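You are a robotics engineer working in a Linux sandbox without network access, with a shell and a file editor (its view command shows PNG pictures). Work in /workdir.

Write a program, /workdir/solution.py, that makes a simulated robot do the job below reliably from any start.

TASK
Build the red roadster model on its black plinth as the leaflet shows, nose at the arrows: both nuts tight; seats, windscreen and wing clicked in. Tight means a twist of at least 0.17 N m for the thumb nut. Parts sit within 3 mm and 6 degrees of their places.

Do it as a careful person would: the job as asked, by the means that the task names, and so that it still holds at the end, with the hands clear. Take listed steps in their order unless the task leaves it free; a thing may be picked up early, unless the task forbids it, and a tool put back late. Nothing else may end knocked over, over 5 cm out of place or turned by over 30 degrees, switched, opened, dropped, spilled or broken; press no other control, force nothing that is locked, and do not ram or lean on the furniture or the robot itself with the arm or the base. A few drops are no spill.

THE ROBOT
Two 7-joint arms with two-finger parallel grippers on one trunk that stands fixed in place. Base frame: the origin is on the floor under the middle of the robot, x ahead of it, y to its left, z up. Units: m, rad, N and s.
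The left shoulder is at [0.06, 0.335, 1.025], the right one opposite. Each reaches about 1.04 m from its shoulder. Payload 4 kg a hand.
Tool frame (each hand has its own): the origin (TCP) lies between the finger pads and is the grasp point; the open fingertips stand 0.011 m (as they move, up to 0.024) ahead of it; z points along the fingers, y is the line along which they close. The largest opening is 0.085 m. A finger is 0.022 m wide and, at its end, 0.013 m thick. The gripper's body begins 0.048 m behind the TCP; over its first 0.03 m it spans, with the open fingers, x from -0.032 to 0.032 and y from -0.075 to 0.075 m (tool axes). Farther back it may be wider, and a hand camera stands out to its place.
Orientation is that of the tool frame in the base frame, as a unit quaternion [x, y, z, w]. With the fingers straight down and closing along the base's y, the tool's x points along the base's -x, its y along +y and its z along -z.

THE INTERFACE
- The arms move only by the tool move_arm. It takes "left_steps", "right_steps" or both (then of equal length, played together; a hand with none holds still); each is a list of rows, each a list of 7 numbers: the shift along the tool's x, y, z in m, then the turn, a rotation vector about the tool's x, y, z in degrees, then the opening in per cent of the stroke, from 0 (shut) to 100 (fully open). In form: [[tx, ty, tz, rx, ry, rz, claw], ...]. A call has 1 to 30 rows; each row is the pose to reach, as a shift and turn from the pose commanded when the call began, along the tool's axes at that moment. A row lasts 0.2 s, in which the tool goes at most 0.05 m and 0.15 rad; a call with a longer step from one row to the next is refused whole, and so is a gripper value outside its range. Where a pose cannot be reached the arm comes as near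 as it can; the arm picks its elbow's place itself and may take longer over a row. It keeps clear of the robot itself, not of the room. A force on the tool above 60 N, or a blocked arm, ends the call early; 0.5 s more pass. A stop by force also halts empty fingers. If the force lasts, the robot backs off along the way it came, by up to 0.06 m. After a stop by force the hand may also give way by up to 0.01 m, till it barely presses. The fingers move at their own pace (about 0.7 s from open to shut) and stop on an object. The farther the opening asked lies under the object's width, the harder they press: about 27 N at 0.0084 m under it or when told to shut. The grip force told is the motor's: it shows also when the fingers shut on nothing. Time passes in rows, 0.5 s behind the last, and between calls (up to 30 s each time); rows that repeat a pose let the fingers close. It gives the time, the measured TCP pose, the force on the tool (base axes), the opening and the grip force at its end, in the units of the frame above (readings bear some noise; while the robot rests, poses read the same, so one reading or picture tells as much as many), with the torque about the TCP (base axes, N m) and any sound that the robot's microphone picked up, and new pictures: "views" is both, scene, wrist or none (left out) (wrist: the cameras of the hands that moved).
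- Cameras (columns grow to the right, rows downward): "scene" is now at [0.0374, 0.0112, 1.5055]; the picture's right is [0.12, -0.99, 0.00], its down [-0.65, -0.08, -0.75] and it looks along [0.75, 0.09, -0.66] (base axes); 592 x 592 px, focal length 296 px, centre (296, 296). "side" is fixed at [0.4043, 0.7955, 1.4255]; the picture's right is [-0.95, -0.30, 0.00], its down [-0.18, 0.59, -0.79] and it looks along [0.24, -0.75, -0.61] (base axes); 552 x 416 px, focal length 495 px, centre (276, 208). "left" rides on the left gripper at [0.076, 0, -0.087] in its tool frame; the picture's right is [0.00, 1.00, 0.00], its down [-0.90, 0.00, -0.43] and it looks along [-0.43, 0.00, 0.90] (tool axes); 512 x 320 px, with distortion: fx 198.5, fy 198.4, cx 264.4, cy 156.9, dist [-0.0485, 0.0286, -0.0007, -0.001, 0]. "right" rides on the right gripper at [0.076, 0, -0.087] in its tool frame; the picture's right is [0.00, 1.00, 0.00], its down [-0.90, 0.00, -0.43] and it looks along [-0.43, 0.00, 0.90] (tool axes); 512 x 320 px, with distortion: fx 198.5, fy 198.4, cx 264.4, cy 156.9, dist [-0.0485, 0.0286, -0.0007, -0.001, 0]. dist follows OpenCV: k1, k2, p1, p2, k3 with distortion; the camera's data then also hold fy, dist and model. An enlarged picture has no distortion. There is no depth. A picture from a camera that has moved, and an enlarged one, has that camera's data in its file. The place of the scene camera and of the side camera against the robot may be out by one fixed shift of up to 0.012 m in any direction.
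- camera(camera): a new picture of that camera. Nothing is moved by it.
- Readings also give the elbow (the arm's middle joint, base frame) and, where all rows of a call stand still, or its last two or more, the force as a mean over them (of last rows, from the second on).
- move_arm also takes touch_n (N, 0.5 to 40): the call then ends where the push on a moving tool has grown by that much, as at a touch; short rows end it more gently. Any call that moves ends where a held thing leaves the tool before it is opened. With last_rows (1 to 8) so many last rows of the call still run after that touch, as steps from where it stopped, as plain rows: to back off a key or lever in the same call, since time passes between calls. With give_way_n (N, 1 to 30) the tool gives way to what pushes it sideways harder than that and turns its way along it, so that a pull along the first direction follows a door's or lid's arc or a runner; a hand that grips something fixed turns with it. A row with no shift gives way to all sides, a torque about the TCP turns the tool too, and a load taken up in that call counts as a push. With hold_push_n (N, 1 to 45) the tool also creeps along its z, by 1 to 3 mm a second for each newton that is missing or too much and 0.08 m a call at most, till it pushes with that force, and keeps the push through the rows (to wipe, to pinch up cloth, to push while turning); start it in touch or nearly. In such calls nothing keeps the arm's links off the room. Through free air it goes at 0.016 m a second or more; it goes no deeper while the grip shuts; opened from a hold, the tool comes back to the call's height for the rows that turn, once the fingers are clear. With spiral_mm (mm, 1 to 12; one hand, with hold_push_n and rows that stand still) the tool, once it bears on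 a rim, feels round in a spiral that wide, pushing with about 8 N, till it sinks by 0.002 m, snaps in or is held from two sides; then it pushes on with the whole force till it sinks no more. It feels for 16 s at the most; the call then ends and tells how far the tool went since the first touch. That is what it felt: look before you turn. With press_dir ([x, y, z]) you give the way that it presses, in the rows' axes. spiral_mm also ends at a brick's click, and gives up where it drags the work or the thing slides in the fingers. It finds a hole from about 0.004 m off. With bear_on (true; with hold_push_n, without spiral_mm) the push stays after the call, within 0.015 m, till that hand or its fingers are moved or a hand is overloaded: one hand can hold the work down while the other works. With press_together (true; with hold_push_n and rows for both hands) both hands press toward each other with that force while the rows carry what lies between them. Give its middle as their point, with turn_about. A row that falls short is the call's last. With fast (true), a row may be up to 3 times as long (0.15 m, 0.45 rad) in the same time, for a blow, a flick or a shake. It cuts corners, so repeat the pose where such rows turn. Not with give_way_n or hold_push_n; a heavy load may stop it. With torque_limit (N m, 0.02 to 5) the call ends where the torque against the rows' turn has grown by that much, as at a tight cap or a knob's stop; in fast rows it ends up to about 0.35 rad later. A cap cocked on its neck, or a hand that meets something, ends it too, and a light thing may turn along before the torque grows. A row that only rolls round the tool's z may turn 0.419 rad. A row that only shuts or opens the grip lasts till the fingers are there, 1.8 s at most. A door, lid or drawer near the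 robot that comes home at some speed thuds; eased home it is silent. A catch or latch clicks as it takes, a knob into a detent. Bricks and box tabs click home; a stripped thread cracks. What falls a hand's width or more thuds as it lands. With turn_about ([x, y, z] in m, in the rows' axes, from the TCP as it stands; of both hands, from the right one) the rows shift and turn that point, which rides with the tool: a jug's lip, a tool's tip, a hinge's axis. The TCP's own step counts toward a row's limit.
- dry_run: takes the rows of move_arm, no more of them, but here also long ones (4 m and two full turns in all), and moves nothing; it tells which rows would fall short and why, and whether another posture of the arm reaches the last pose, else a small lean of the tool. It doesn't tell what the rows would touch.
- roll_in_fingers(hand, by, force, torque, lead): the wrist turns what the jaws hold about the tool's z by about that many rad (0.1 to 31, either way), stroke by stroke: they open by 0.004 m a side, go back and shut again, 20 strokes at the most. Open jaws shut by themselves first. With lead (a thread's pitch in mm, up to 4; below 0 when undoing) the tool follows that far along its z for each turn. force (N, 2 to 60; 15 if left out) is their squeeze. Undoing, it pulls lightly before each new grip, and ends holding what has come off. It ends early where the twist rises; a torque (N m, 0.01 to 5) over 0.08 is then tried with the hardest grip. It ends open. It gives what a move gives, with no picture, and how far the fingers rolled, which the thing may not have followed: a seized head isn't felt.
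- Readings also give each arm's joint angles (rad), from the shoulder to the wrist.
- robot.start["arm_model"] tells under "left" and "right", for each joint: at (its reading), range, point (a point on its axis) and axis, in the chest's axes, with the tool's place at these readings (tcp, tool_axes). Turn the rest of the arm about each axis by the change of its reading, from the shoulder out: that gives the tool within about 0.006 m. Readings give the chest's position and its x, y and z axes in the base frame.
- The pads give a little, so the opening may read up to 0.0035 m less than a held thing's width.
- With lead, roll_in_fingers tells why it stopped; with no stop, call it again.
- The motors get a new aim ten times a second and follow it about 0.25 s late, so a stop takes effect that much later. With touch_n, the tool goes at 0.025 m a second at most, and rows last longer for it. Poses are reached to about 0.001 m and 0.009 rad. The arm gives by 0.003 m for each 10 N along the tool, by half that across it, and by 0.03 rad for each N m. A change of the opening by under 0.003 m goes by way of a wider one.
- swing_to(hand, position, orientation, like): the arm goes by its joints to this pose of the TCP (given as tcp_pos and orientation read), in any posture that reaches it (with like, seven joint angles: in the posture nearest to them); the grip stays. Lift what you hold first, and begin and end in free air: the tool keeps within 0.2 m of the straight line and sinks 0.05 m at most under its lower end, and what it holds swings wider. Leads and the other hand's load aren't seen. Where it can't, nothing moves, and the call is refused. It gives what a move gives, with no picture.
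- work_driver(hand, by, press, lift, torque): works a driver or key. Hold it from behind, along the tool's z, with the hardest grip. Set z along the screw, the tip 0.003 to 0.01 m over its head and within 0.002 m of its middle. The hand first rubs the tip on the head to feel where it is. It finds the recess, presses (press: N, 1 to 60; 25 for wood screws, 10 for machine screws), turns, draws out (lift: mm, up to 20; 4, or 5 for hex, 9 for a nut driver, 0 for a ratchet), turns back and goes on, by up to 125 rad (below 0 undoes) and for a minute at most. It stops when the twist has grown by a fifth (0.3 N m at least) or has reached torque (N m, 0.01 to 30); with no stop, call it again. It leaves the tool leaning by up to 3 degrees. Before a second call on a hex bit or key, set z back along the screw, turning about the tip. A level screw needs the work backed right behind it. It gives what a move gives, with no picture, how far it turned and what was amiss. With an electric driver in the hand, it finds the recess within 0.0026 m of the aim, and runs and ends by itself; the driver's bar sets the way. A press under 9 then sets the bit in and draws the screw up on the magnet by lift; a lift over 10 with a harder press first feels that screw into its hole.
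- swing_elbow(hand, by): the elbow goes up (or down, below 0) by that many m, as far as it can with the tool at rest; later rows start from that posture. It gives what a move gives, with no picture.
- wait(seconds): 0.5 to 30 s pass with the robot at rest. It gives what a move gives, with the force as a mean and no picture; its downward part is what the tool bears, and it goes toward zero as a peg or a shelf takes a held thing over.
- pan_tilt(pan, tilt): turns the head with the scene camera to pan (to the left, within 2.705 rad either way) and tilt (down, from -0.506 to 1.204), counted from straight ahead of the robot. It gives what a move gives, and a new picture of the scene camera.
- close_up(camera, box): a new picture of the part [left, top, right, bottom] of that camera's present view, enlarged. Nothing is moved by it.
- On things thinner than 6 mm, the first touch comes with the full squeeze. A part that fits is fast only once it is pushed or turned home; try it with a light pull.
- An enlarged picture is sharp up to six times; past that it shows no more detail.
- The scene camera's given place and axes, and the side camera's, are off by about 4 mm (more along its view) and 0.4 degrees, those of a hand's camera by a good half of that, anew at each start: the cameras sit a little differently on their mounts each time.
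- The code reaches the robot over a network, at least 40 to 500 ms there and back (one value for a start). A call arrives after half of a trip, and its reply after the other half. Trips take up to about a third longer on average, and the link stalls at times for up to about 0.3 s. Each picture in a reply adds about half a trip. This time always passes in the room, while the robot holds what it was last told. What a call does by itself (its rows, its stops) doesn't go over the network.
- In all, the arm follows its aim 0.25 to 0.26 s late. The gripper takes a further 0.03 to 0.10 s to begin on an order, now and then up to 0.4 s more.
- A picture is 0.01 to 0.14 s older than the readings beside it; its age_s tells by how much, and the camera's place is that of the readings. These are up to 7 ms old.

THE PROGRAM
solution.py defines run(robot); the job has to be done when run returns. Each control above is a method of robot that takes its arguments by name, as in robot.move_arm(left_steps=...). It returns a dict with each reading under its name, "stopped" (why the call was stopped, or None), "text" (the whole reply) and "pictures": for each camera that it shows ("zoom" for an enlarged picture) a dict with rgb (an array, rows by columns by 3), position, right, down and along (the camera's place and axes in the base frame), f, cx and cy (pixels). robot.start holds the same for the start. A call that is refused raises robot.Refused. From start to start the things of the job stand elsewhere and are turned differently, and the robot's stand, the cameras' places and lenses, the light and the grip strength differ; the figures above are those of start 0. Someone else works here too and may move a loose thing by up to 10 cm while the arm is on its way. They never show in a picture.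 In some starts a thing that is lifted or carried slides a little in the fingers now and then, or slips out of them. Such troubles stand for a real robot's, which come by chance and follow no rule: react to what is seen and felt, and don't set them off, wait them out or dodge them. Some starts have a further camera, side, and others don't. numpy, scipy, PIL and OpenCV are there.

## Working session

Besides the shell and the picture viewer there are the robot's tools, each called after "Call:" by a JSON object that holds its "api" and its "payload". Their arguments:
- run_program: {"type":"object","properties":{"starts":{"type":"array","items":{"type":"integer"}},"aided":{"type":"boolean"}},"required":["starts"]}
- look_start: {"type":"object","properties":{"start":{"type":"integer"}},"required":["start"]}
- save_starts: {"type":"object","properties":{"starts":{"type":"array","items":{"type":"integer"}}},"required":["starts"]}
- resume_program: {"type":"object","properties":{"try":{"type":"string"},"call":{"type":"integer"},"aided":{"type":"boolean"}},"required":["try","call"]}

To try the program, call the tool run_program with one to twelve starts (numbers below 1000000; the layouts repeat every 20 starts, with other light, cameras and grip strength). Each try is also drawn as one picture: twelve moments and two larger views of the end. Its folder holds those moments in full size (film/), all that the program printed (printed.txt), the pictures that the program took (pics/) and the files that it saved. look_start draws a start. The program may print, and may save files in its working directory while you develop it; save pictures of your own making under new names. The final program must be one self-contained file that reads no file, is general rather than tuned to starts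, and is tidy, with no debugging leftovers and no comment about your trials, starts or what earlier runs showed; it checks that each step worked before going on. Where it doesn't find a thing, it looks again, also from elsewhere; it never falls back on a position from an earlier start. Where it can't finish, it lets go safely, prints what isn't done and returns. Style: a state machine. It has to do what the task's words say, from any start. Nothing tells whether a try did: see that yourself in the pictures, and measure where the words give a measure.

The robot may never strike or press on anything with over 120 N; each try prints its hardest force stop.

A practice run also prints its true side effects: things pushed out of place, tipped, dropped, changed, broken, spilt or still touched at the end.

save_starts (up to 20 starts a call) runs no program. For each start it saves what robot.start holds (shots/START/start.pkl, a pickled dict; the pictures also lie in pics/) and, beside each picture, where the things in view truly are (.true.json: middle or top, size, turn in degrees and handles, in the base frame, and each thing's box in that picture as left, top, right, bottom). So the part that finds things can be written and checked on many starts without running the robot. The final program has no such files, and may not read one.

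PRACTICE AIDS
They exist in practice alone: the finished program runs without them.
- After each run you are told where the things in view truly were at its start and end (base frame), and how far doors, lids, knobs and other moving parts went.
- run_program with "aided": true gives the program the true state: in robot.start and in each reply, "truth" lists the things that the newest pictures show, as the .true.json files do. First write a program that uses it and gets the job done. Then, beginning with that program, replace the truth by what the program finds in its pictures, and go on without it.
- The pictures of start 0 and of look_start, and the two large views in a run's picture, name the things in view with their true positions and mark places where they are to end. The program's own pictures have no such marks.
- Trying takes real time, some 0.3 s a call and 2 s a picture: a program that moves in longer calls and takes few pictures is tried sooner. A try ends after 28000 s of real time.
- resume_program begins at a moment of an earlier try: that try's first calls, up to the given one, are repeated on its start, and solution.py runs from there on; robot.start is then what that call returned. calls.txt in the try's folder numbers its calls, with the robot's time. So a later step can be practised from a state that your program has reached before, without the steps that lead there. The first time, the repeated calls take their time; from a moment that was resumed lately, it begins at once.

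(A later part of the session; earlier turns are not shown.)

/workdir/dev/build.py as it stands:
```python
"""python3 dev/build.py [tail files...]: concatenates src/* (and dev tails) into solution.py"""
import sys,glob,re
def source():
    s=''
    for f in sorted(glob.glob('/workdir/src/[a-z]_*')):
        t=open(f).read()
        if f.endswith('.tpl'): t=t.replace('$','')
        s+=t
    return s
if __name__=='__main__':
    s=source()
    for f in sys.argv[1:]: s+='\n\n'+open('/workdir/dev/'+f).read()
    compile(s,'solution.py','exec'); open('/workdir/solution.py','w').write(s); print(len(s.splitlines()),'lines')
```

```bash
cd /workdir; cat src/c_vision.py; cat src/d_robot.py
```

```text
# ---------------------------------------------------------------------------------------------
# Pictures
# ---------------------------------------------------------------------------------------------

def camera_pose(picture):
    """The pose that the robot gives for a picture's camera: x right, y down, z ahead."""
    u, _, vt = np.linalg.svd(np.stack([picture[k] for k in ("right", "down", "along")], axis=1))
    return frame(u @ vt, 1000 * np.asarray(picture["position"], float))


def sample(image, uv):
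    flat = uv.reshape(-1, 2).astype(np.float32)
    padded = np.vstack([flat, np.zeros((-len(flat) % 1000, 2), np.float32)]).reshape(-1, 1000, 2)
    values = cv2.remap(image, padded, None, cv2.INTER_LINEAR, borderMode=cv2.BORDER_CONSTANT)
    return values.reshape(padded.size // 2, -1)[:len(flat)].reshape(*uv.shape[:-1], -1)


def stitch(tiles):
    """One picture from overlapping close-ups of the same view, evened out in brightness."""
    if len(tiles) == 1:
        return tiles[0]
    f, size = max(tile["f"] for tile in tiles), np.array(tiles[0]["rgb"].shape[1::-1])
    centres = np.array([(tile["cx"], tile["cy"]) for tile in tiles])
    scales = np.array([[f / tile["f"]] for tile in tiles])
    centre = (centres * scales).max(axis=0)
    whole = tuple(np.ceil(centre + ((size - centres) * scales).max(axis=0)).astype(int))
    ramps = [np.minimum(np.arange(n), np.arange(n)[::-1]).clip(0.01, 12) for n in size]
    feather = np.outer(ramps[1], ramps[0]).astype(np.float32)
    total, weights = np.zeros((*whole[::-1], 3), np.float32), np.zeros(whole[::-1], np.float32)
    for tile, own, scale in zip(tiles, centres, scales):
        warp = np.c_[scale * np.eye(2), centre - 0.5 - scale * (own - 0.5)]
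        rgb = cv2.warpAffine(tile["rgb"].astype(np.float32), warp, whole, flags=cv2.INTER_CUBIC,
                             borderMode=cv2.BORDER_REPLICATE)
        weight = cv2.warpAffine(feather, warp, whole)
        both = (weight > 1) & (weights > 1)
        if both.any():
            rgb *= (total[both] / weights[both, None]).mean() / max(rgb[both].mean(), 1)
        total += rgb * weight[..., None]
        weights += weight
    gaps = weights < 1e-3
    rgb = total / np.maximum(weights, 1e-3)[..., None]
    nearest = distance_transform_edt(gaps, return_distances=False, return_indices=True)
    return {**tiles[0], "rgb": rgb[tuple(nearest)].clip(0), "f": f, "cx": centre[0], "cy": centre[1]}


class Slack:
    """Small unknown steps along and about three axes, each expected within its spread."""

    def __init__(self, *spread):
        self.spread, self.x = np.maximum(spread, 0.001), np.zeros(6)


class Loose:
    """A pose known but for some slack; its joints are (slack, the frame that it counts in)."""

    def __init__(self, start, *joints):
        self.start, self.joints = start, list(joints)

    @property
    def pose(self):
        pose = self.start
        for slack, pivot in self.joints:
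            pose = pivot @ step(slack.x) @ inverse(pivot) @ pose
        return pose

    def rates(self, points, gradients, slacks):
        """How fast points that ride along climb their gradients with each of some slacks."""
        rates = np.zeros((len(points), len(slacks), 6))
        for slack, pivot in self.joints:
            if slack in slacks:
                moments = np.radians(np.cross(points - pivot[:3, 3], gradients))
                rates[:, slacks.index(slack)] = np.c_[gradients @ pivot[:3, :3],
                                                      moments @ pivot[:3, :3]]
        return rates.reshape(len(points), -1)


class Body(Loose):
    """A shape to be fitted; a fit tells which edge points show, and the share that are met."""

    def __init__(self, shape, start, *joints):
        super().__init__(start, *joints)
        self.shape, self.seen, self.score = shape, [], 0.0

    @property
    def count(self):
        return len(self.seen)

    @property
    def worth(self):
        """The score, marked down where few edge points show."""
        return self.score * self.count / (self.count + 10)


class View(Loose):
    """An enlarged picture. Its screens are the (shape, pose) that may hide what is looked for."""

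    def __init__(self, picture, mount):
        given = camera_pose(picture)
        super().__init__(given, (mount, given))
        self.rgb, self.screens, self.maps, self.colours = picture["rgb"], [], {}, None
        self.f, self.centre = picture["f"], np.array([picture["cx"], picture["cy"]]) - 0.5
        self.limits = np.array(self.rgb.shape[1::-1]) - 1
        tones = cv2.GaussianBlur(np.log(self.rgb.astype(np.float32) + 25), (0, 0), 0.9)
        light = tones.mean(axis=2, keepdims=True)
        tones = light + 2 * (tones - light)
        self.slopes = [cv2.Sobel(tones, -1, dx, 1 - dx, scale=0.125) for dx in (1, 0)]
        self.grain = float(np.median(np.linalg.norm(self.slopes[0], axis=2)))

    def pixels(self, local):
        """Where points given in the camera's frame show."""
        return local[..., :2] / np.maximum(local[..., 2:], 1.0) * self.f + self.centre

    def project(self, points):
        return self.pixels(carry(inverse(self.pose), points))

    def on_level(self, uv, height):
        """The points at a given height that show at some pixels."""
        uv, pose = np.asarray(uv, float), self.pose
        rays = np.concatenate([(uv - self.centre) / self.f, np.ones_like(uv[..., :1])], axis=-1)
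        rays, eye = rays @ pose[:3, :3].T, pose[:3, 3]
        return eye + rays * (height - eye[2]) / np.minimum(rays[..., 2:], -1e-6)

    def shows(self, uv, margin=3):
        return np.all((uv >= margin) & (uv <= self.limits - margin), axis=-1)

    def edges(self, shape, pose, most=10000):
        """The edge points in this picture of a shape at a pose, thinned out to so many."""
        corners = self.project(carry(pose, shape.bounds))
        if np.any(corners.max(0) < 0) or np.any(corners.min(0) > self.limits):
            return shape.no_edges
        edges = shape.edges_seen(pose, self.pose[:3, 3], self.screens, most)
        return edges.pick(self.shows(self.project(carry(pose, edges.points))))

    def trace(self, edges, pose):
        """The pixels of edge points, the directions across them, and how those go with a shift."""
        camera = self.pose
        to_camera = inverse(camera) @ pose
        local = carry(to_camera, edges.points)
        uv = self.pixels(local)
        along = unit(self.pixels(carry(to_camera, edges.points + 0.1 * edges.tangent)) - uv)
        across = along[:, ::-1] * [1, -1]
        gradients = np.c_[across, -(across * local[:, :2]).sum(1) / local[:, 2]]
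        return uv, across, self.f / local[:, 2:] * gradients @ camera[:3, :3].T

    def strength(self, uv, across):
        """How strongly the picture changes across a direction, and not along it."""
        dx, dy = self.slopes if uv is None else (sample(slope, uv) for slope in self.slopes)
        nx, ny = across[..., :1], across[..., 1:]
        return np.maximum(np.linalg.norm(dx * nx + dy * ny, axis=-1)
                          - np.linalg.norm(dx * ny - dy * nx, axis=-1), 0)

    def clarity(self, strength):
        """An edge's strength as a figure from 0 to 1."""
        return strength ** 2 / (strength ** 2 + (0.035 + 1.5 * self.grain) ** 2)

    def edges_near(self, uv, across, reach):
        """For each point, the offsets (px) and clarities of the best edges on a line across."""
        offsets = np.arange(-np.ceil(reach) - 1, np.ceil(reach) + 1.1, 0.5)
        line = uv[:, None] + offsets[:, None] * across[:, None]
        aside = 1.5 * across[:, None, ::-1] * [1, -1]
        level = np.mean([self.strength(line + k * aside, across[:, None]) for k in (-1, 1)], axis=0)
        before, here, after = level[:, :-4], level[:, 2:-2], level[:, 4:]
        peak = (here >= level[:, 1:-3]) & (here > level[:, 3:-1])
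        finer = np.clip(0.5 * (after - before) / np.maximum(2 * here - before - after, 1e-9), -1, 1)
        best = np.argsort(-np.where(peak, here, 0), axis=1)[:, :5]
        return (np.take_along_axis(offsets[2:-2] + finer, best, 1),
                np.take_along_axis(np.where(peak, self.clarity(here), 0), best, 1))

    def edge_maps(self, slack):
        """For each of eight directions, the clearest edge within `slack` px of each pixel."""
        if "sharp" not in self.maps:
            ways = circle((0, 0, 0), 1, n=16)[:8, :2].astype(np.float32)
            self.maps["sharp"] = [(255 * self.clarity(self.strength(None, way))).astype(np.uint8)
                                  for way in ways]
        if slack not in self.maps:
            disc = cv2.getStructuringElement(cv2.MORPH_ELLIPSE, (2 * slack + 1,) * 2)
            self.maps[slack] = np.stack([cv2.GaussianBlur(cv2.dilate(sharp, disc), (0, 0), slack / 2)
                                         for sharp in self.maps["sharp"]])
        return self.maps[slack]

    def cells(self, poses, points):
        """The rows and columns at which some points of a thing show in each of many poses."""
        poses = (inverse(self.pose) @ poses).astype(np.float32)
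        local = points.astype(np.float32) @ poses[:, :3, :3].swapaxes(1, 2) + poses[:, None, :3, 3]
        uv = np.rint(self.pixels(local)).clip(0, self.limits).astype(int)
        return uv[..., 1], uv[..., 0]

    def rate(self, edges, pose, poses, slack):
        """How well edges seen at one pose are met, within `slack` mm, at each of many near it."""
        _, across, gradients = self.trace(edges, pose)
        ways = np.rint(np.arctan2(across[:, 1], across[:, 0]) / np.pi * 8).astype(int) % 8
        scale = np.median(np.linalg.norm(gradients, axis=1))
        maps = self.edge_maps(int(np.clip(round(0.7 * slack * scale), 1, 8)))
        return maps[(ways, *self.cells(poses, edges.points))] @ edges.weight / 255


def align(bodies, views, slacks, reach):
    """Sets the slacks so that the bodies' edges lie on those within `reach` mm in the views."""
    spread = np.concatenate([slack.spread for slack in slacks])
    for wide in (reach, max(reach / 2.5, 0.8), 0.8):
        rows = []
        for (number, body), view in itertools.product(enumerate(bodies), views):
            pose = body.pose
            edges = view.edges(body.shape, pose)
            if len(edges.index) < 3:
                continue
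            points = carry(pose, edges.points)
            uv, across, gradients = view.trace(edges, pose)
            scale = np.linalg.norm(gradients, axis=1)
            rates = body.rates(points, gradients, slacks) - view.rates(points, gradients, slacks)
            rows.append((*view.edges_near(uv, across, max(wide * np.median(scale), 3)), rates,
                         scale[:, None], edges.weight, edges.points, np.full(len(uv), number)))
        if not rows:
            return
        offsets, clarity, rates, scale, weight, seen, owner = map(np.concatenate, zip(*rows))
        x = np.concatenate([slack.x for slack in slacks])
        noise, misses = np.hypot(0.15 * scale, 0.5), offsets
        for blur in np.geomspace(wide / 1.6, wide / 5, 8):
            belief = clarity * np.exp(-0.5 * (misses / np.hypot(blur * scale, 0.5)) ** 2)
            belief *= 0.1 * weight[:, None] / noise ** 2 / (belief.sum(1, keepdims=True) + 0.15)
            change = np.linalg.solve((rates.T * belief.sum(1)) @ rates + np.diag(spread ** -2.0),
                                     rates.T @ (belief * offsets).sum(1) - x / spread ** 2)
            misses = offsets - (rates @ change)[:, None]
        for slack, six in zip(slacks, (x + change).reshape(-1, 6)):
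            slack.x = six
    met = (clarity * np.exp(-0.5 * (misses / (2 * noise)) ** 2)).max(axis=1)
    for number, body in enumerate(bodies):
        own = owner == number
        body.seen, body.score = seen[own], met[own] @ weight[own] / max(weight[own].sum(), 1)


def fit_near(shape, views, pose, spread, pivot, reach=2.0):
    """Fits a shape close to a given pose; `spread` counts in the frame `pivot`."""
    slack = Slack(*spread)
    body = Body(shape, pose, (slack, pivot))
    align([body], views, [slack], reach)
    return body


def fit_around(shape, views, pose, spread, pivot, leeway, gain=1.04):
    """Like fit_near, but takes a step up to `leeway` where that betters the fit by `gain`."""
    near = fit_near(shape, views, pose, spread, pivot)
    lever = np.linalg.norm(carry(inverse(pivot) @ pose, shape.skin), axis=1).mean()
    spans = np.array(leeway, float) * np.repeat([1, np.radians(lever)], 3)
    slack = max(1.2, (np.prod(2 * spans[spans > 0]) / 12000) ** (1 / np.count_nonzero(spans)))
    steps = np.array(list(itertools.product(*(
        np.linspace(-limit, limit, 2 * int(np.ceil(span / slack)) + 1)
        for limit, span in zip(leeway, spans)))))
    moves = np.tile(np.eye(4), (len(steps), 1, 1))
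    moves[:, :3, :3] = Rotation.from_rotvec(steps[:, 3:], degrees=True).as_matrix()
    moves[:, :3, 3] = steps[:, :3]
    poses, ratings = pivot @ moves @ inverse(pivot) @ pose, np.zeros(len(moves))
    for view in views:
        edges = view.edges(shape, pose, 250)
        if len(edges.index) >= 10:
            ratings += view.rate(edges, pose, poses, slack)
    far = best_fit(
        fit_near(shape, views, start, spread, start @ inverse(pose) @ pivot, max(2.0, slack))
        for start in distinct(poses, ratings, shape, 3, 2.5))
    return far if far.worth > gain * near.worth else near


def best_fit(fits):
    return max(fits, key=lambda fit: fit.worth)


def distinct(poses, ratings, shape, count, distance):
    """The best rated poses that lie some distance from each other."""
    marks = shape.centre + np.vstack([np.diag(shape.size), -np.diag(shape.size)]) / 2
    order = np.argsort(-ratings)[:2000]
    places = marks @ poses[order, :3, :3].swapaxes(1, 2) + poses[order, None, :3, 3]
    chosen = []
    while len(order) and len(chosen) < count:
        chosen.append(poses[order[0]])
        far = np.linalg.norm(places - places[0], axis=2).max(axis=1) > distance
        order, places = order[far], places[far]
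    return chosen


# ---------------------------------------------------------------------------------------------
# The robot
# ---------------------------------------------------------------------------------------------

FULLY_OPEN = 85.0
WRIST_TO_TCP, UPPER_ARM, FOREARM = 309.5, 421.0, 314.0
LONGEST_REACH, WIDEST_TWIST, SHARPEST_BEND = 727.0, 140.0, 108.0
HANGING = turn(x=180)


class Setback(Exception):
    """A step has not worked out."""


class Link:
    """The robot's controls and latest readings, and what was heard of the catches.

    `catches` is how many of them hold, and `snapped` tells that one has taken lately.
    """

    def __init__(self, robot):
        self.robot, self.readings, self.catches, self.snapped = robot, dict(robot.start), 0, False

    def call(self, control, **arguments):
        try:
            reply = getattr(self.robot, control)(**arguments)
        except self.robot.Refused as refusal:
            raise Setback(f"{control} was refused: {refusal}") from refusal
        self.readings.update(reply)
        heard = reply.get("heard") or ""
        snaps = heard.count("snap") + heard.count("click")
        self.catches += snaps - heard.count("pop")
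        self.snapped |= snaps > 0
        return reply


class Camera:
    """A camera that rides on something; `mount` is how far its given pose is off."""

    def __init__(self, link, name, carrier, doubt):
        picture = link.readings["pictures"][name]
        self.link, self.name, self.carrier = link, name, carrier
        self.eye, self.mount = inverse(carrier.pose) @ camera_pose(picture), Slack(*np.repeat(doubt, 3))
        self.f, self.centre = picture["f"], np.array([picture["cx"], picture["cy"]])
        self.bulge = picture.get("dist", (0, 0))[:2]
        self.size = np.array(picture["rgb"].shape[1::-1])

    @property
    def pose(self):
        return self.carrier.pose @ self.eye @ step(self.mount.x)

    def look(self, points, detail):
        """A view of some points with at least `detail` pixels to the mm, if the lens allows."""
        local = carry(inverse(self.pose), points)
        depth = np.maximum(local[:, 2:], 30.0)
        rays = local[:, :2] / depth
        off = np.minimum((rays ** 2).sum(1, keepdims=True), 2.0)
        uv = rays * (1 + self.bulge[0] * off + self.bulge[1] * off ** 2) * self.f + self.centre
        low, high = uv.min(0).clip(0, self.size - 20), uv.max(0).clip(20, self.size)
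        extent = np.maximum(high - low, 1) / self.size
        counts = np.ceil(extent * np.clip(detail * np.median(depth) / self.f, 1, 5.5) - 0.02)
        counts = np.maximum(counts, 1).astype(int)
        span = self.size * np.clip(np.max(extent / (0.94 * counts + 0.06)), 1 / 6, 1)
        tiles = []
        for place in itertools.product(*map(range, counts)):
            middle = (low + high) / 2 + 0.94 * span * (place - (counts - 1) / 2)
            corner = (middle - span / 2).clip(0, self.size - span)
            window = [int(round(edge)) for edge in (*corner, *(corner + span))]
            reply = self.link.call("close_up", camera=self.name, box=window)
            tiles.append(reply["pictures"]["zoom"])
        return View(stitch(tiles), self.mount)


class Head:
    """The head with the scene camera."""

    def __init__(self, link):
        self.link, self.pose = link, camera_pose(link.readings["pictures"]["scene"])
        self.camera = Camera(link, "scene", self, (6.0, 0.4))

    def turn_to(self, pan, tilt):
        """Turns the head, and gives its whole view."""
        reply = self.link.call("pan_tilt", pan=float(np.radians(pan)), tilt=float(np.radians(tilt)))
        self.pose = camera_pose(reply["pictures"]["scene"])
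        return View(reply["pictures"]["scene"], self.camera.mount)


def bend(a, b):
    """The shortest turn from one direction to another, as a rotation vector."""
    axis = np.cross(a, b)
    return unit(axis) * np.degrees(np.arctan2(np.linalg.norm(axis), np.dot(a, b)))


def attitude(pose):
    """A tool's lean from hanging straight down, as a rotation vector, and the heading of its x."""
    lean = bend(-UP, pose[:3, 2])
    return lean, heading(turn(*-lean)[:3, :3] @ pose[:3, 0])


def tool_pose(position, lean, yaw):
    return shift(*position) @ turn(*lean) @ turn(z=yaw) @ HANGING


def wrapped(angle):
    return (angle + 180) % 360 - 180


class Arm:
    """An arm with its gripper and camera.

    Rows count from the pose last commanded, which the tool meets only to within the steps of
    its motors. So that pose is kept in `order`, and drawn towards the readings as they come.
    `aim` is the opening asked of the fingers, and `load` the width of what they should hold.
    An arm is `cramped` once a row has fallen short, and `easy` is a posture that leaves it room.
    """

    def __init__(self, link, name):
        self.link, self.name, self.side = link, name, 1 if name == "left" else -1
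        model, chest = link.readings["arm_model"][name], link.readings["chest position"]
        self.shoulder = 1000 * (np.array(chest) + model["point"][1])
        self.wrist_way = -np.sign(np.dot(model["axis"][6], model["tool_axes"][2]))
        self.camera = Camera(link, name, self, (2.5, 0.3))
        self.order, self.trust, self.aim, self.load = self.pose, 1.0, FULLY_OPEN, 0.0
        self.cramped, self.easy = False, None

    def reading(self, what):
        return self.link.readings[f"{self.name}_{what}"]

    @property
    def pose(self):
        return frame(Rotation.from_quat(self.reading("orientation")).as_matrix(),
                     1000 * np.array(self.reading("tcp_pos")))

    @property
    def opening(self):
        return 1000 * self.reading("opening")

    @property
    def force(self):
        return np.array(self.reading("contact_force"))

    @property
    def holding(self):
        return self.opening > 0.45 * self.load > 0

    def hand(self):
        """The hand as it stands now, as shapes with their poses."""
        return [(fingers_shape(round(self.opening)), self.pose), (palm_shape(), self.pose)]

    def span(self, pose):
        """The line from the shoulder to the wrist."""
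        return carry(pose, (0, 0, -WRIST_TO_TCP)) - self.shoulder

    def twist(self, pose):
        """How far the wrist is turned from having its camera face away from the shoulder."""
        return wrapped(attitude(pose)[1] - heading(self.span(pose)))

    def reaches(self, pose):
        span = self.span(pose)
        length = np.linalg.norm(span)
        if not 300 < length < LONGEST_REACH or abs(self.twist(pose)) > WIDEST_TWIST:
            return False
        along = (length ** 2 + FOREARM ** 2 - UPPER_ARM ** 2) / (2 * length)
        upward = unit(UP - span * span[2] / length ** 2)
        forearm = unit(span / length * along - upward * np.sqrt(FOREARM ** 2 - along ** 2))
        return forearm @ pose[:3, 2] > np.cos(np.radians(SHARPEST_BEND))

    def strain(self, pose):
        """How awkward a pose is for the arm; about 1 near each of its limits."""
        return (self.twist(pose) / WIDEST_TWIST) ** 4 + np.exp(
            (np.linalg.norm(self.span(pose)) - LONGEST_REACH) / 20)

    def within_reach(self, pose):
        """The pose itself, or one drawn level towards the shoulder if it lies too far."""
        span = self.span(pose)
        excess = np.linalg.norm(span[:2]) - np.sqrt((LONGEST_REACH + 1) ** 2 - span[2] ** 2)
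        return shift(*(-max(excess, 0) * unit(span[:2]))) @ pose

    def vantage(self, point, bearing, tilt, distance, yaw, aside=0.0):
        """The pose in which the camera sees a point from some bearing and tilt off the vertical.

        `aside` sets the point off the middle of the picture, so that the hand need lean less.
        """
        sight = -(turn(z=bearing) @ turn(y=tilt))[:3, 2]
        hanging = turn(z=yaw) @ HANGING
        lean = bend(hanging[:3, :3] @ (-0.25, aside, 1), sight)
        return tool_pose(point - distance * sight, lean, yaw) @ shift(*-self.camera.eye[:3, 3])

    def path(self, goals, pace):
        """Poses a row apart through some goals, never turning the wrist past its stop."""
        here, poses = self.order, []
        joint = self.wrist_way * np.degrees(self.reading("joint angles")[6])
        twist = joint + wrapped(self.twist(here) - joint)
        for goal in goals:
            (lean, yaw), (to_lean, to_yaw) = attitude(here), attitude(goal)
            swing = wrapped(to_yaw - yaw)
            sweep = wrapped(heading(self.span(goal)) - heading(self.span(here)))
            if abs(swing) > 30:
                unwound = self.twist(goal) - twist + sweep
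                swing = unwound + wrapped(swing - unwound)
            way = goal[:3, 3] - here[:3, 3]
            angle = np.linalg.norm(to_lean - lean) + abs(swing)
            rows = max(np.linalg.norm(way) / pace, angle / min(pace, 8))
            paces = np.ones(int(np.ceil(rows)) + 1 if rows > 1 else 1)
            paces[[0, -1]] = 0.5
            poses += [tool_pose(here[:3, 3] + share * way, lean + share * (to_lean - lean),
                                yaw + share * swing) for share in np.cumsum(paces) / paces.sum()]
            here, twist = goal, twist + swing - sweep
        return [self.within_reach(pose) for pose in poses]

    def play(self, poses, **options):
        """Runs through poses, one to a row, and tells whether a touch ended that early."""
        for first in range(0, len(poses), 30):
            chunk, start = poses[first:first + 30], self.order
            steps = [as_step(inverse(start) @ pose) for pose in chunk]
            rows = [[*map(float, six[:3] / 1000), *map(float, six[3:]), 100 * self.aim / FULLY_OPEN]
                    for six in steps]
            reply = self.link.call("move_arm", **{f"{self.name}_steps": rows}, **options)
            self.order, stopped = chunk[-1], reply["stopped"]
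            self.cramped |= "out of reach" in reply["text"]
            if stopped or "hold_push_n" in options:
                self.recount()
            if self.load and not self.holding:
                raise Setback("it has left the fingers")
            if stopped and not options:
                raise Setback(stopped)
            if stopped or "hold_push_n" in options:
                return True
        self.follow(sum(apart(start, self.order)))
        return False

    def follow(self, moved):
        """Draws the order towards the reading, the more so the less it can be trusted."""
        miss = as_step(inverse(self.order) @ self.pose)
        if np.linalg.norm(self.force) > 2.5:
            return
        if np.linalg.norm(miss) > 3:
            self.recount()
        elif moved > 2:
            self.trust = 1 + 1 / (1 / self.trust + (moved / 300) ** 2 + 0.02)
            self.order = self.order @ step(miss / self.trust)

    def recount(self):
        """Takes the order anew from the readings, where the robot has changed it by itself."""
        force, along = self.force, self.pose[:3, 2]
        given = 0.15 * (force + (force @ along) * along) * (np.linalg.norm(force) > 2)
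        self.order, self.trust = shift(*-given) @ self.pose, 1.0

    def move(self, *goals, pace=40.0, rest=1, **options):
        poses = self.path(goals, pace)
        return self.play(poses + poses[-1:] * rest, **options)

    def uncramp(self, goal):
        """Swings to a pose in free air, in the posture nearest to the easy one."""
        self.cramped = False
        self.link.call("swing_to", hand=self.name, position=list(map(float, goal[:3, 3] / 1000)),
                       orientation=list(map(float, Rotation.from_matrix(goal[:3, :3]).as_quat())),
                       like=self.easy)
        self.recount()

    def set_fingers(self, opening):
        self.aim = float(np.clip(opening, 0, FULLY_OPEN))
        self.play([self.order])

    def press(self, way, force, rows=8, **options):
        """Pushes along a direction of the base frame with some force, and eases off."""
        way = [float(share) for share in way @ self.order[:3, :3]]
        self.play([self.order] * rows, hold_push_n=force, press_dir=way, **options)
        self.move(self.pose)
```

```bash
cd /workdir; python3 dev/build.py; cat /tmp/t11.py; cat dev/off.py; cat dev/sub.py; ls runs/01[5-8]_*/f*search_0.pkl | wc -l; cat src/e_kit.py
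```

```text
2355 lines
import sys,time,resource; sys.path.insert(0,'/workdir/dev')
from plan2 import *
resource.setrlimit(resource.RLIMIT_AS,(3300<<20,3300<<20))
f,kind,px,py=sys.argv[1],sys.argv[2],float(sys.argv[3]),float(sys.argv[4])
job,w=world(0)
views=[loadv(f+'_%d.pkl'%k)[0] for k in (0,1)]
spots,room=w.spots()
for v in views: v.colours=colours(v,spots[room>12]); print(v.rgb.shape, v.pose[:3,3])
k=KINDS[kind]; point=np.array([px,py,768.]); low,high=point-(70,70,30),point+(70,70,70)
rss=lambda: resource.getrusage(resource.RUSAGE_SELF).ru_maxrss>>10
print('rss',rss())
_scan=scan
import off
def scan2(*a):
    t0=time.time(); r=list(_scan(*a)); print('scan',len(a[2]),'turns %.1fs'%(time.time()-t0),'rss',rss()); return r
off.scan=scan2
t0=time.time(); b=find_anyhow(k,views,low,high); print(b.score,b.count,as_step(b.pose),'%.1fs'%(time.time()-t0),'rss',rss())
"""offline helpers: the program's namespace, and views dumped by log.py"""
import sys,pickle,glob,numpy as np,cv2
sys.path.insert(0,'/workdir/dev'); import build
exec(compile(build.source(),'sol','exec'),globals())
np.set_printoptions(precision=2,suppress=True,linewidth=200)
PL,PARTS=roadster(); SHAPES={p.kind.name:p.shape for p in (PL,*PARTS)}; SHAPES.update({p.kind.name+' stand':p.kind.stand for p in PARTS if p.kind.stand})
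KINDS={p.kind.name:p.kind for p in (PL,*PARTS)}
def shp(n): return SHAPES[n] if n in SHAPES else palm_shape() if n=='palm' else fingers_shape(round(n))
def loadv(f):
    d=pickle.load(open(f,'rb')); g=d['given']; m=Slack(*[2.5]*3,*[0.3]*3); m.x=as_step(d['mount'])
    v=View(dict(rgb=cv2.imdecode(d['png'],1),f=d['f'],cx=d['centre'][0]+.5,cy=d['centre'][1]+.5,right=g[:3,0],down=g[:3,1],along=g[:3,2],position=g[:3,3]/1000),m)
    v.screens=[(shp(n),p) for n,p in d['screens']]; return v,d
def overlay(view, items, name):
    im = np.ascontiguousarray(np.clip(view.rgb, 0, 255).astype(np.uint8))
    for k, (shape, pose) in enumerate(items):
        e = view.edges(shape, pose)
        if not len(e.index): continue
        for p, r in zip(view.project(carry(pose, e.points)), e.rim):
            cv2.circle(im, tuple(int(round(a * 16)) for a in p), 8, ((0, 255, 0) if r else (0, 200, 255)) if k == 0 else (255, 0, 255), -1, cv2.LINE_AA, 4)
    cv2.imwrite(name, im[..., ::-1])
def sub(path, *pairs):
    path='/workdir/'+path; s=open(path).read()
    for a,b in pairs:
        assert s.count(a)==1,(path,a,s.count(a)); s=s.replace(a,b)
    open(path,'w').write(s)
116


# ---------------------------------------------------------------------------------------------
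# The parts, how they are held and where they belong
# ---------------------------------------------------------------------------------------------

X, Y, Z = (1, 0, 0), (0, 1, 0), (0, 0, 1)


@dataclass
class Grip:
    """A place for the fingers' ends on a part: the way they close, and its width there.

    The fingers come open by `play`. They may come at a cant, about a line `pivot` behind their
    ends, which the part then follows.
    """
    at: tuple
    closing: tuple
    width: float
    cants: tuple = (0,)
    play: float = 10.0
    pivot: float = 12.0

    def tool(self, roll, flip, deeper=0.0):
        """The tool's pose on the part; it comes from above, or rolled about the closing line."""
        approach = unit(np.cross(self.closing, np.cross(self.closing, X if self.closing == Z else Z)))
        square = frame(np.c_[np.cross(self.closing, approach), self.closing, approach], self.at)
        return square @ turn(y=roll) @ turn(z=flip) @ shift(z=deeper - fingertip(self.width))


@dataclass(eq=False)
class Kind:
    """A sort of part.

    grips serve to fit it; spares serve only to pick it up when it has fallen over. rest is its
    pose over the spot where it is laid out, and so many turns about its z look alike.
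    """
    name: str
    shape: Shape
    grips: list = field(default_factory=list)
    spares: list = field(default_factory=list)
    rest: np.ndarray = field(default_factory=shift)
    turns: int = 1
    rolls: bool = False
    stand: Shape = None

    @property
    def likenesses(self):
        return [turn(z=360 * k / self.turns) for k in range(self.turns)]

    def laid_out(self):
        """The shape that stands on the spot where it is laid out."""
        solids = [Solid(carry(self.rest, each.points), each.colour, each.radius) for each in self.shape.solids]
        marks = [Mark(carry(self.rest, each.points), each.normal) for each in self.shape.marks]
        return Shape(solids + (self.stand.solids if self.stand else []), marks)

    def righted(self, pose):
        """Of the poses that look alike when a thing can roll, the most upright one."""
        return pose @ turn(y=self.rolls * heading(pose[2, [2, 0]]))


@dataclass(eq=False)
class Part:
    """A part with its seat on its host, into which it sinks by `depth`.

    It comes down over its berth, which lies beside the seat where it would rub on its way, and
    goes in with its bias. It rides with its base, which is the arm that holds it, or its host
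    once it is fitted. `seen` are the points of it that showed when it was last measured, and
    `tight` tells that its catch has taken or its thread is run home.
    """
    name: str
    kind: Kind
    host: "Part" = None
    seat: np.ndarray = None
    depth: float = 0.0
    clicks: bool = False
    thread: float = 0.0
    berth: tuple = (0, 0)
    bias: tuple = (0, 0)
    base: object = None
    offset: np.ndarray = None
    seen: np.ndarray = None
    last_seen: np.ndarray = None
    tight: bool = False

    @property
    def shape(self):
        return self.kind.shape

    @property
    def known(self):
        return self.offset is not None

    @property
    def pose(self):
        return self.offset if self.base is None else self.base.pose @ self.offset

    @property
    def centre(self):
        return carry(self.pose, self.shape.centre)

    @property
    def fitted(self):
        return self.host is None or self.base is self.host

    @property
    def target(self):
        return self.host.pose @ self.seat

    @property
    def height(self):
        """How far it is above its seat."""
        return (inverse(self.target) @ self.pose)[2, 3]

    @property
    def on_stud(self):
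        return self.thread and self.height < self.thread + 1.5 and self.off_seat(self.height) < 2.5

    def off_seat(self, height=0.0):
        """How far, on average, what is seen of it is from its place at a height over the seat."""
        pose, goal = self.pose, self.target @ shift(z=height)
        points = self.shape.hull if self.seen is None or not len(self.seen) else self.seen
        points = [(0, 0, 0), (0, 0, 15)] if self.thread else points
        points = points * np.array(Y) if self.kind.rolls else points
        return np.linalg.norm(carry(pose, points) - carry(goal, points)) / np.sqrt(len(points))

    def put(self, pose, base=None):
        self.base, self.offset = base, pose if base is None else inverse(base.pose) @ pose

    def forget(self):
        if self.known:
            self.last_seen, self.base, self.offset = self.centre, None, None


def flank_kind(name, side):
    cants = (0, 4, 7, 9, 11, 13, 15, 18)
    closing = tuple(unit((0, 1, side * 0.065)))
    return Kind(name, flank_shape(side),
                [Grip((x, side * 51.5, 17), closing, 12.3, cants) for x in (-4, 0, -8)],
                [Grip((x, side * 47, top / 2), Z, top) for x, top in ((48, 44), (-52, 46), (25, 42))]
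                + [Grip((x, side * 43.5, 22), Y, 32) for x in (48, -52)])


def roadster():
    """The plinth, and the parts in the order of the leaflet."""
    plinth = Part("plinth", Kind("plinth", plinth_shape(), rest=shift(z=11.6)))
    pan = Kind("floor pan", pan_shape(), [Grip((x, 0, 7), Y, 44) for x in (49, -55)],
               [Grip((x, 0, 8), Y, 55.5) for x in (128, -120)])
    wheels = Kind("wheel set", wheels_shape(), [Grip((0, 54.4, 5), Y, 15)],
                  [Grip((0, y, 0), X, width) for y, width in ((0, 12), (54.4, 44))],
                  shift(z=21.9), turns=2, rolls=True)
    dashboard = Kind("dashboard", dashboard_shape(), [Grip((0, y, 28), X, 14) for y in (-3, -25)],
                     [Grip((0, y, 21.4), Z, 43) for y in (0, -30, 30)] + [Grip((0, -20, 12), X, 14)])
    console = Kind("centre console", console_shape(), [Grip((x, 0, 8), Y, 12) for x in (-3, -14, 12)],
                   [Grip((x, 0, top / 2), Z, top) for x, top in ((20, 20.7), (-16, 17))]
                   + [Grip((0, 0, 7), X, 49.7), Grip((16, 0, 8), Y, 12)])
    seat = Kind("seat", seat_shape(), [Grip((-10, 0, z), Y, 28.8) for z in (29, 25)],
                [Grip((9, 0, 5.3), Z, 10.6), Grip((1.2, 0, 5), X, 35), Grip((6, 0, 5), Y, 28.8),
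                 Grip((-11.7, 0, 26), X, 11)])
    bonnet = Kind("bonnet", bonnet_shape(), [Grip((x, 0, 4), Y, 56) for x in (-10, -35, 15)]
                  + [Grip((-26, 0, 25.5), way, 25.8) for way in (Y, X)],
                  [Grip((x, 0, top / 2), Z, top) for x, top in ((3, 24), (-50, 22))])
    deck = Kind("rear deck", deck_shape(), [Grip((x, 0, 5), Y, 56) for x in (8, 32, -20)],
                [Grip((x, 0, top / 2), Z, top) for x, top in ((-2, 28), (-25, 27))])
    nut = Kind("thumb nut", nut_shape(), [Grip((0, 0, 2), Y, 24.5)], [Grip((8, 0, 5.2), Z, 10.3)], turns=12)
    windscreen = Kind("windscreen", windscreen_shape(),
                      [Grip((2.5 - 0.75 * z, 0, z), (0.8, 0, 0.6), 2, (0, 11.5), 5.5, 5)
                       for z in (14, 17)],
                      [Grip((-7.5, y, 13.2), (-0.6, 0, 0.8), 34.5) for y in (32, -32)]
                      + [Grip((-7.3, y, 13), (0.8, 0, 0.6), 2) for y in (32, -32)],
                      shift(z=10.4) @ turn(y=-5.2), stand=windscreen_stand_shape())
    wing = Kind("wing", wing_shape(), [Grip((0, 0, z), X, 21.7) for z in (-11, -8)],
                [Grip((0, 34, -2), X, 21.7), Grip((0, 32, -2), Z, 4), Grip((0, 0, -20), Y, 5)],
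                shift(z=29.9), turns=2, stand=wing_stand_shape())
    hoop = Kind("roll hoop", hoop_shape(), [Grip((0, y, z), X, 4.8) for y, z in ((23.5, -14), (17, -5.5))],
                [Grip((0, 20, -24), Y, 4.8), Grip((0, 0, -22), Y, 44.8)],
                shift(z=36.4), turns=2, stand=hoop_stand_shape())
    pan = Part("floor pan", pan, plinth, shift(0.35, 0, 6.1), 65)
    dashboard = Part("dashboard", dashboard, pan, shift(26.6, 0, 4), 8.4, berth=(-1.5, 0))
    deck = Part("rear deck", deck, pan, shift(-94, 0, 24.95), 40.2)
    return plinth, [
        pan,
        Part("front wheel set", wheels, pan, shift(91.4, 0, 15.95), 12),
        Part("rear wheel set", wheels, pan, shift(-88.1, 0, 15.95), 12),
        dashboard,
        Part("centre console", console, pan, shift(-7.65, 0, 4), 7),
        Part("left seat", seat, pan, shift(-20, 24, 4), 6, clicks=True),
        Part("right seat", seat, pan, shift(-20, -24, 4), 6, clicks=True),
        Part("bonnet", bonnet, pan, shift(92.5, 0, 24.95), 40.2, berth=(0.8, 0), bias=(0.8, 0)),
        deck,
        Part("front nut", nut, plinth, shift(66.9, 0, 60.8), 10.4, thread=6.4),
        Part("rear nut", nut, plinth, shift(-66.9, 0, 60.8), 10.4, thread=6.4),
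        *(Part(name, flank_kind(name, side), pan, shift(0.85, side * 1.0, 4), 9.3,
               berth=(1.6, side * 2.5), bias=(0.3, side * 0.5))
          for name, side in (("left flank", 1), ("right flank", -1))),
        Part("windscreen", windscreen, dashboard, shift(0, 0, 43.3), 10, clicks=True),
        Part("wing", wing, deck, shift(-33.3, 0, 43.15), 12, clicks=True),
        Part("roll hoop", hoop, deck, shift(46.5, 0, 46.55), 12),
    ]
```

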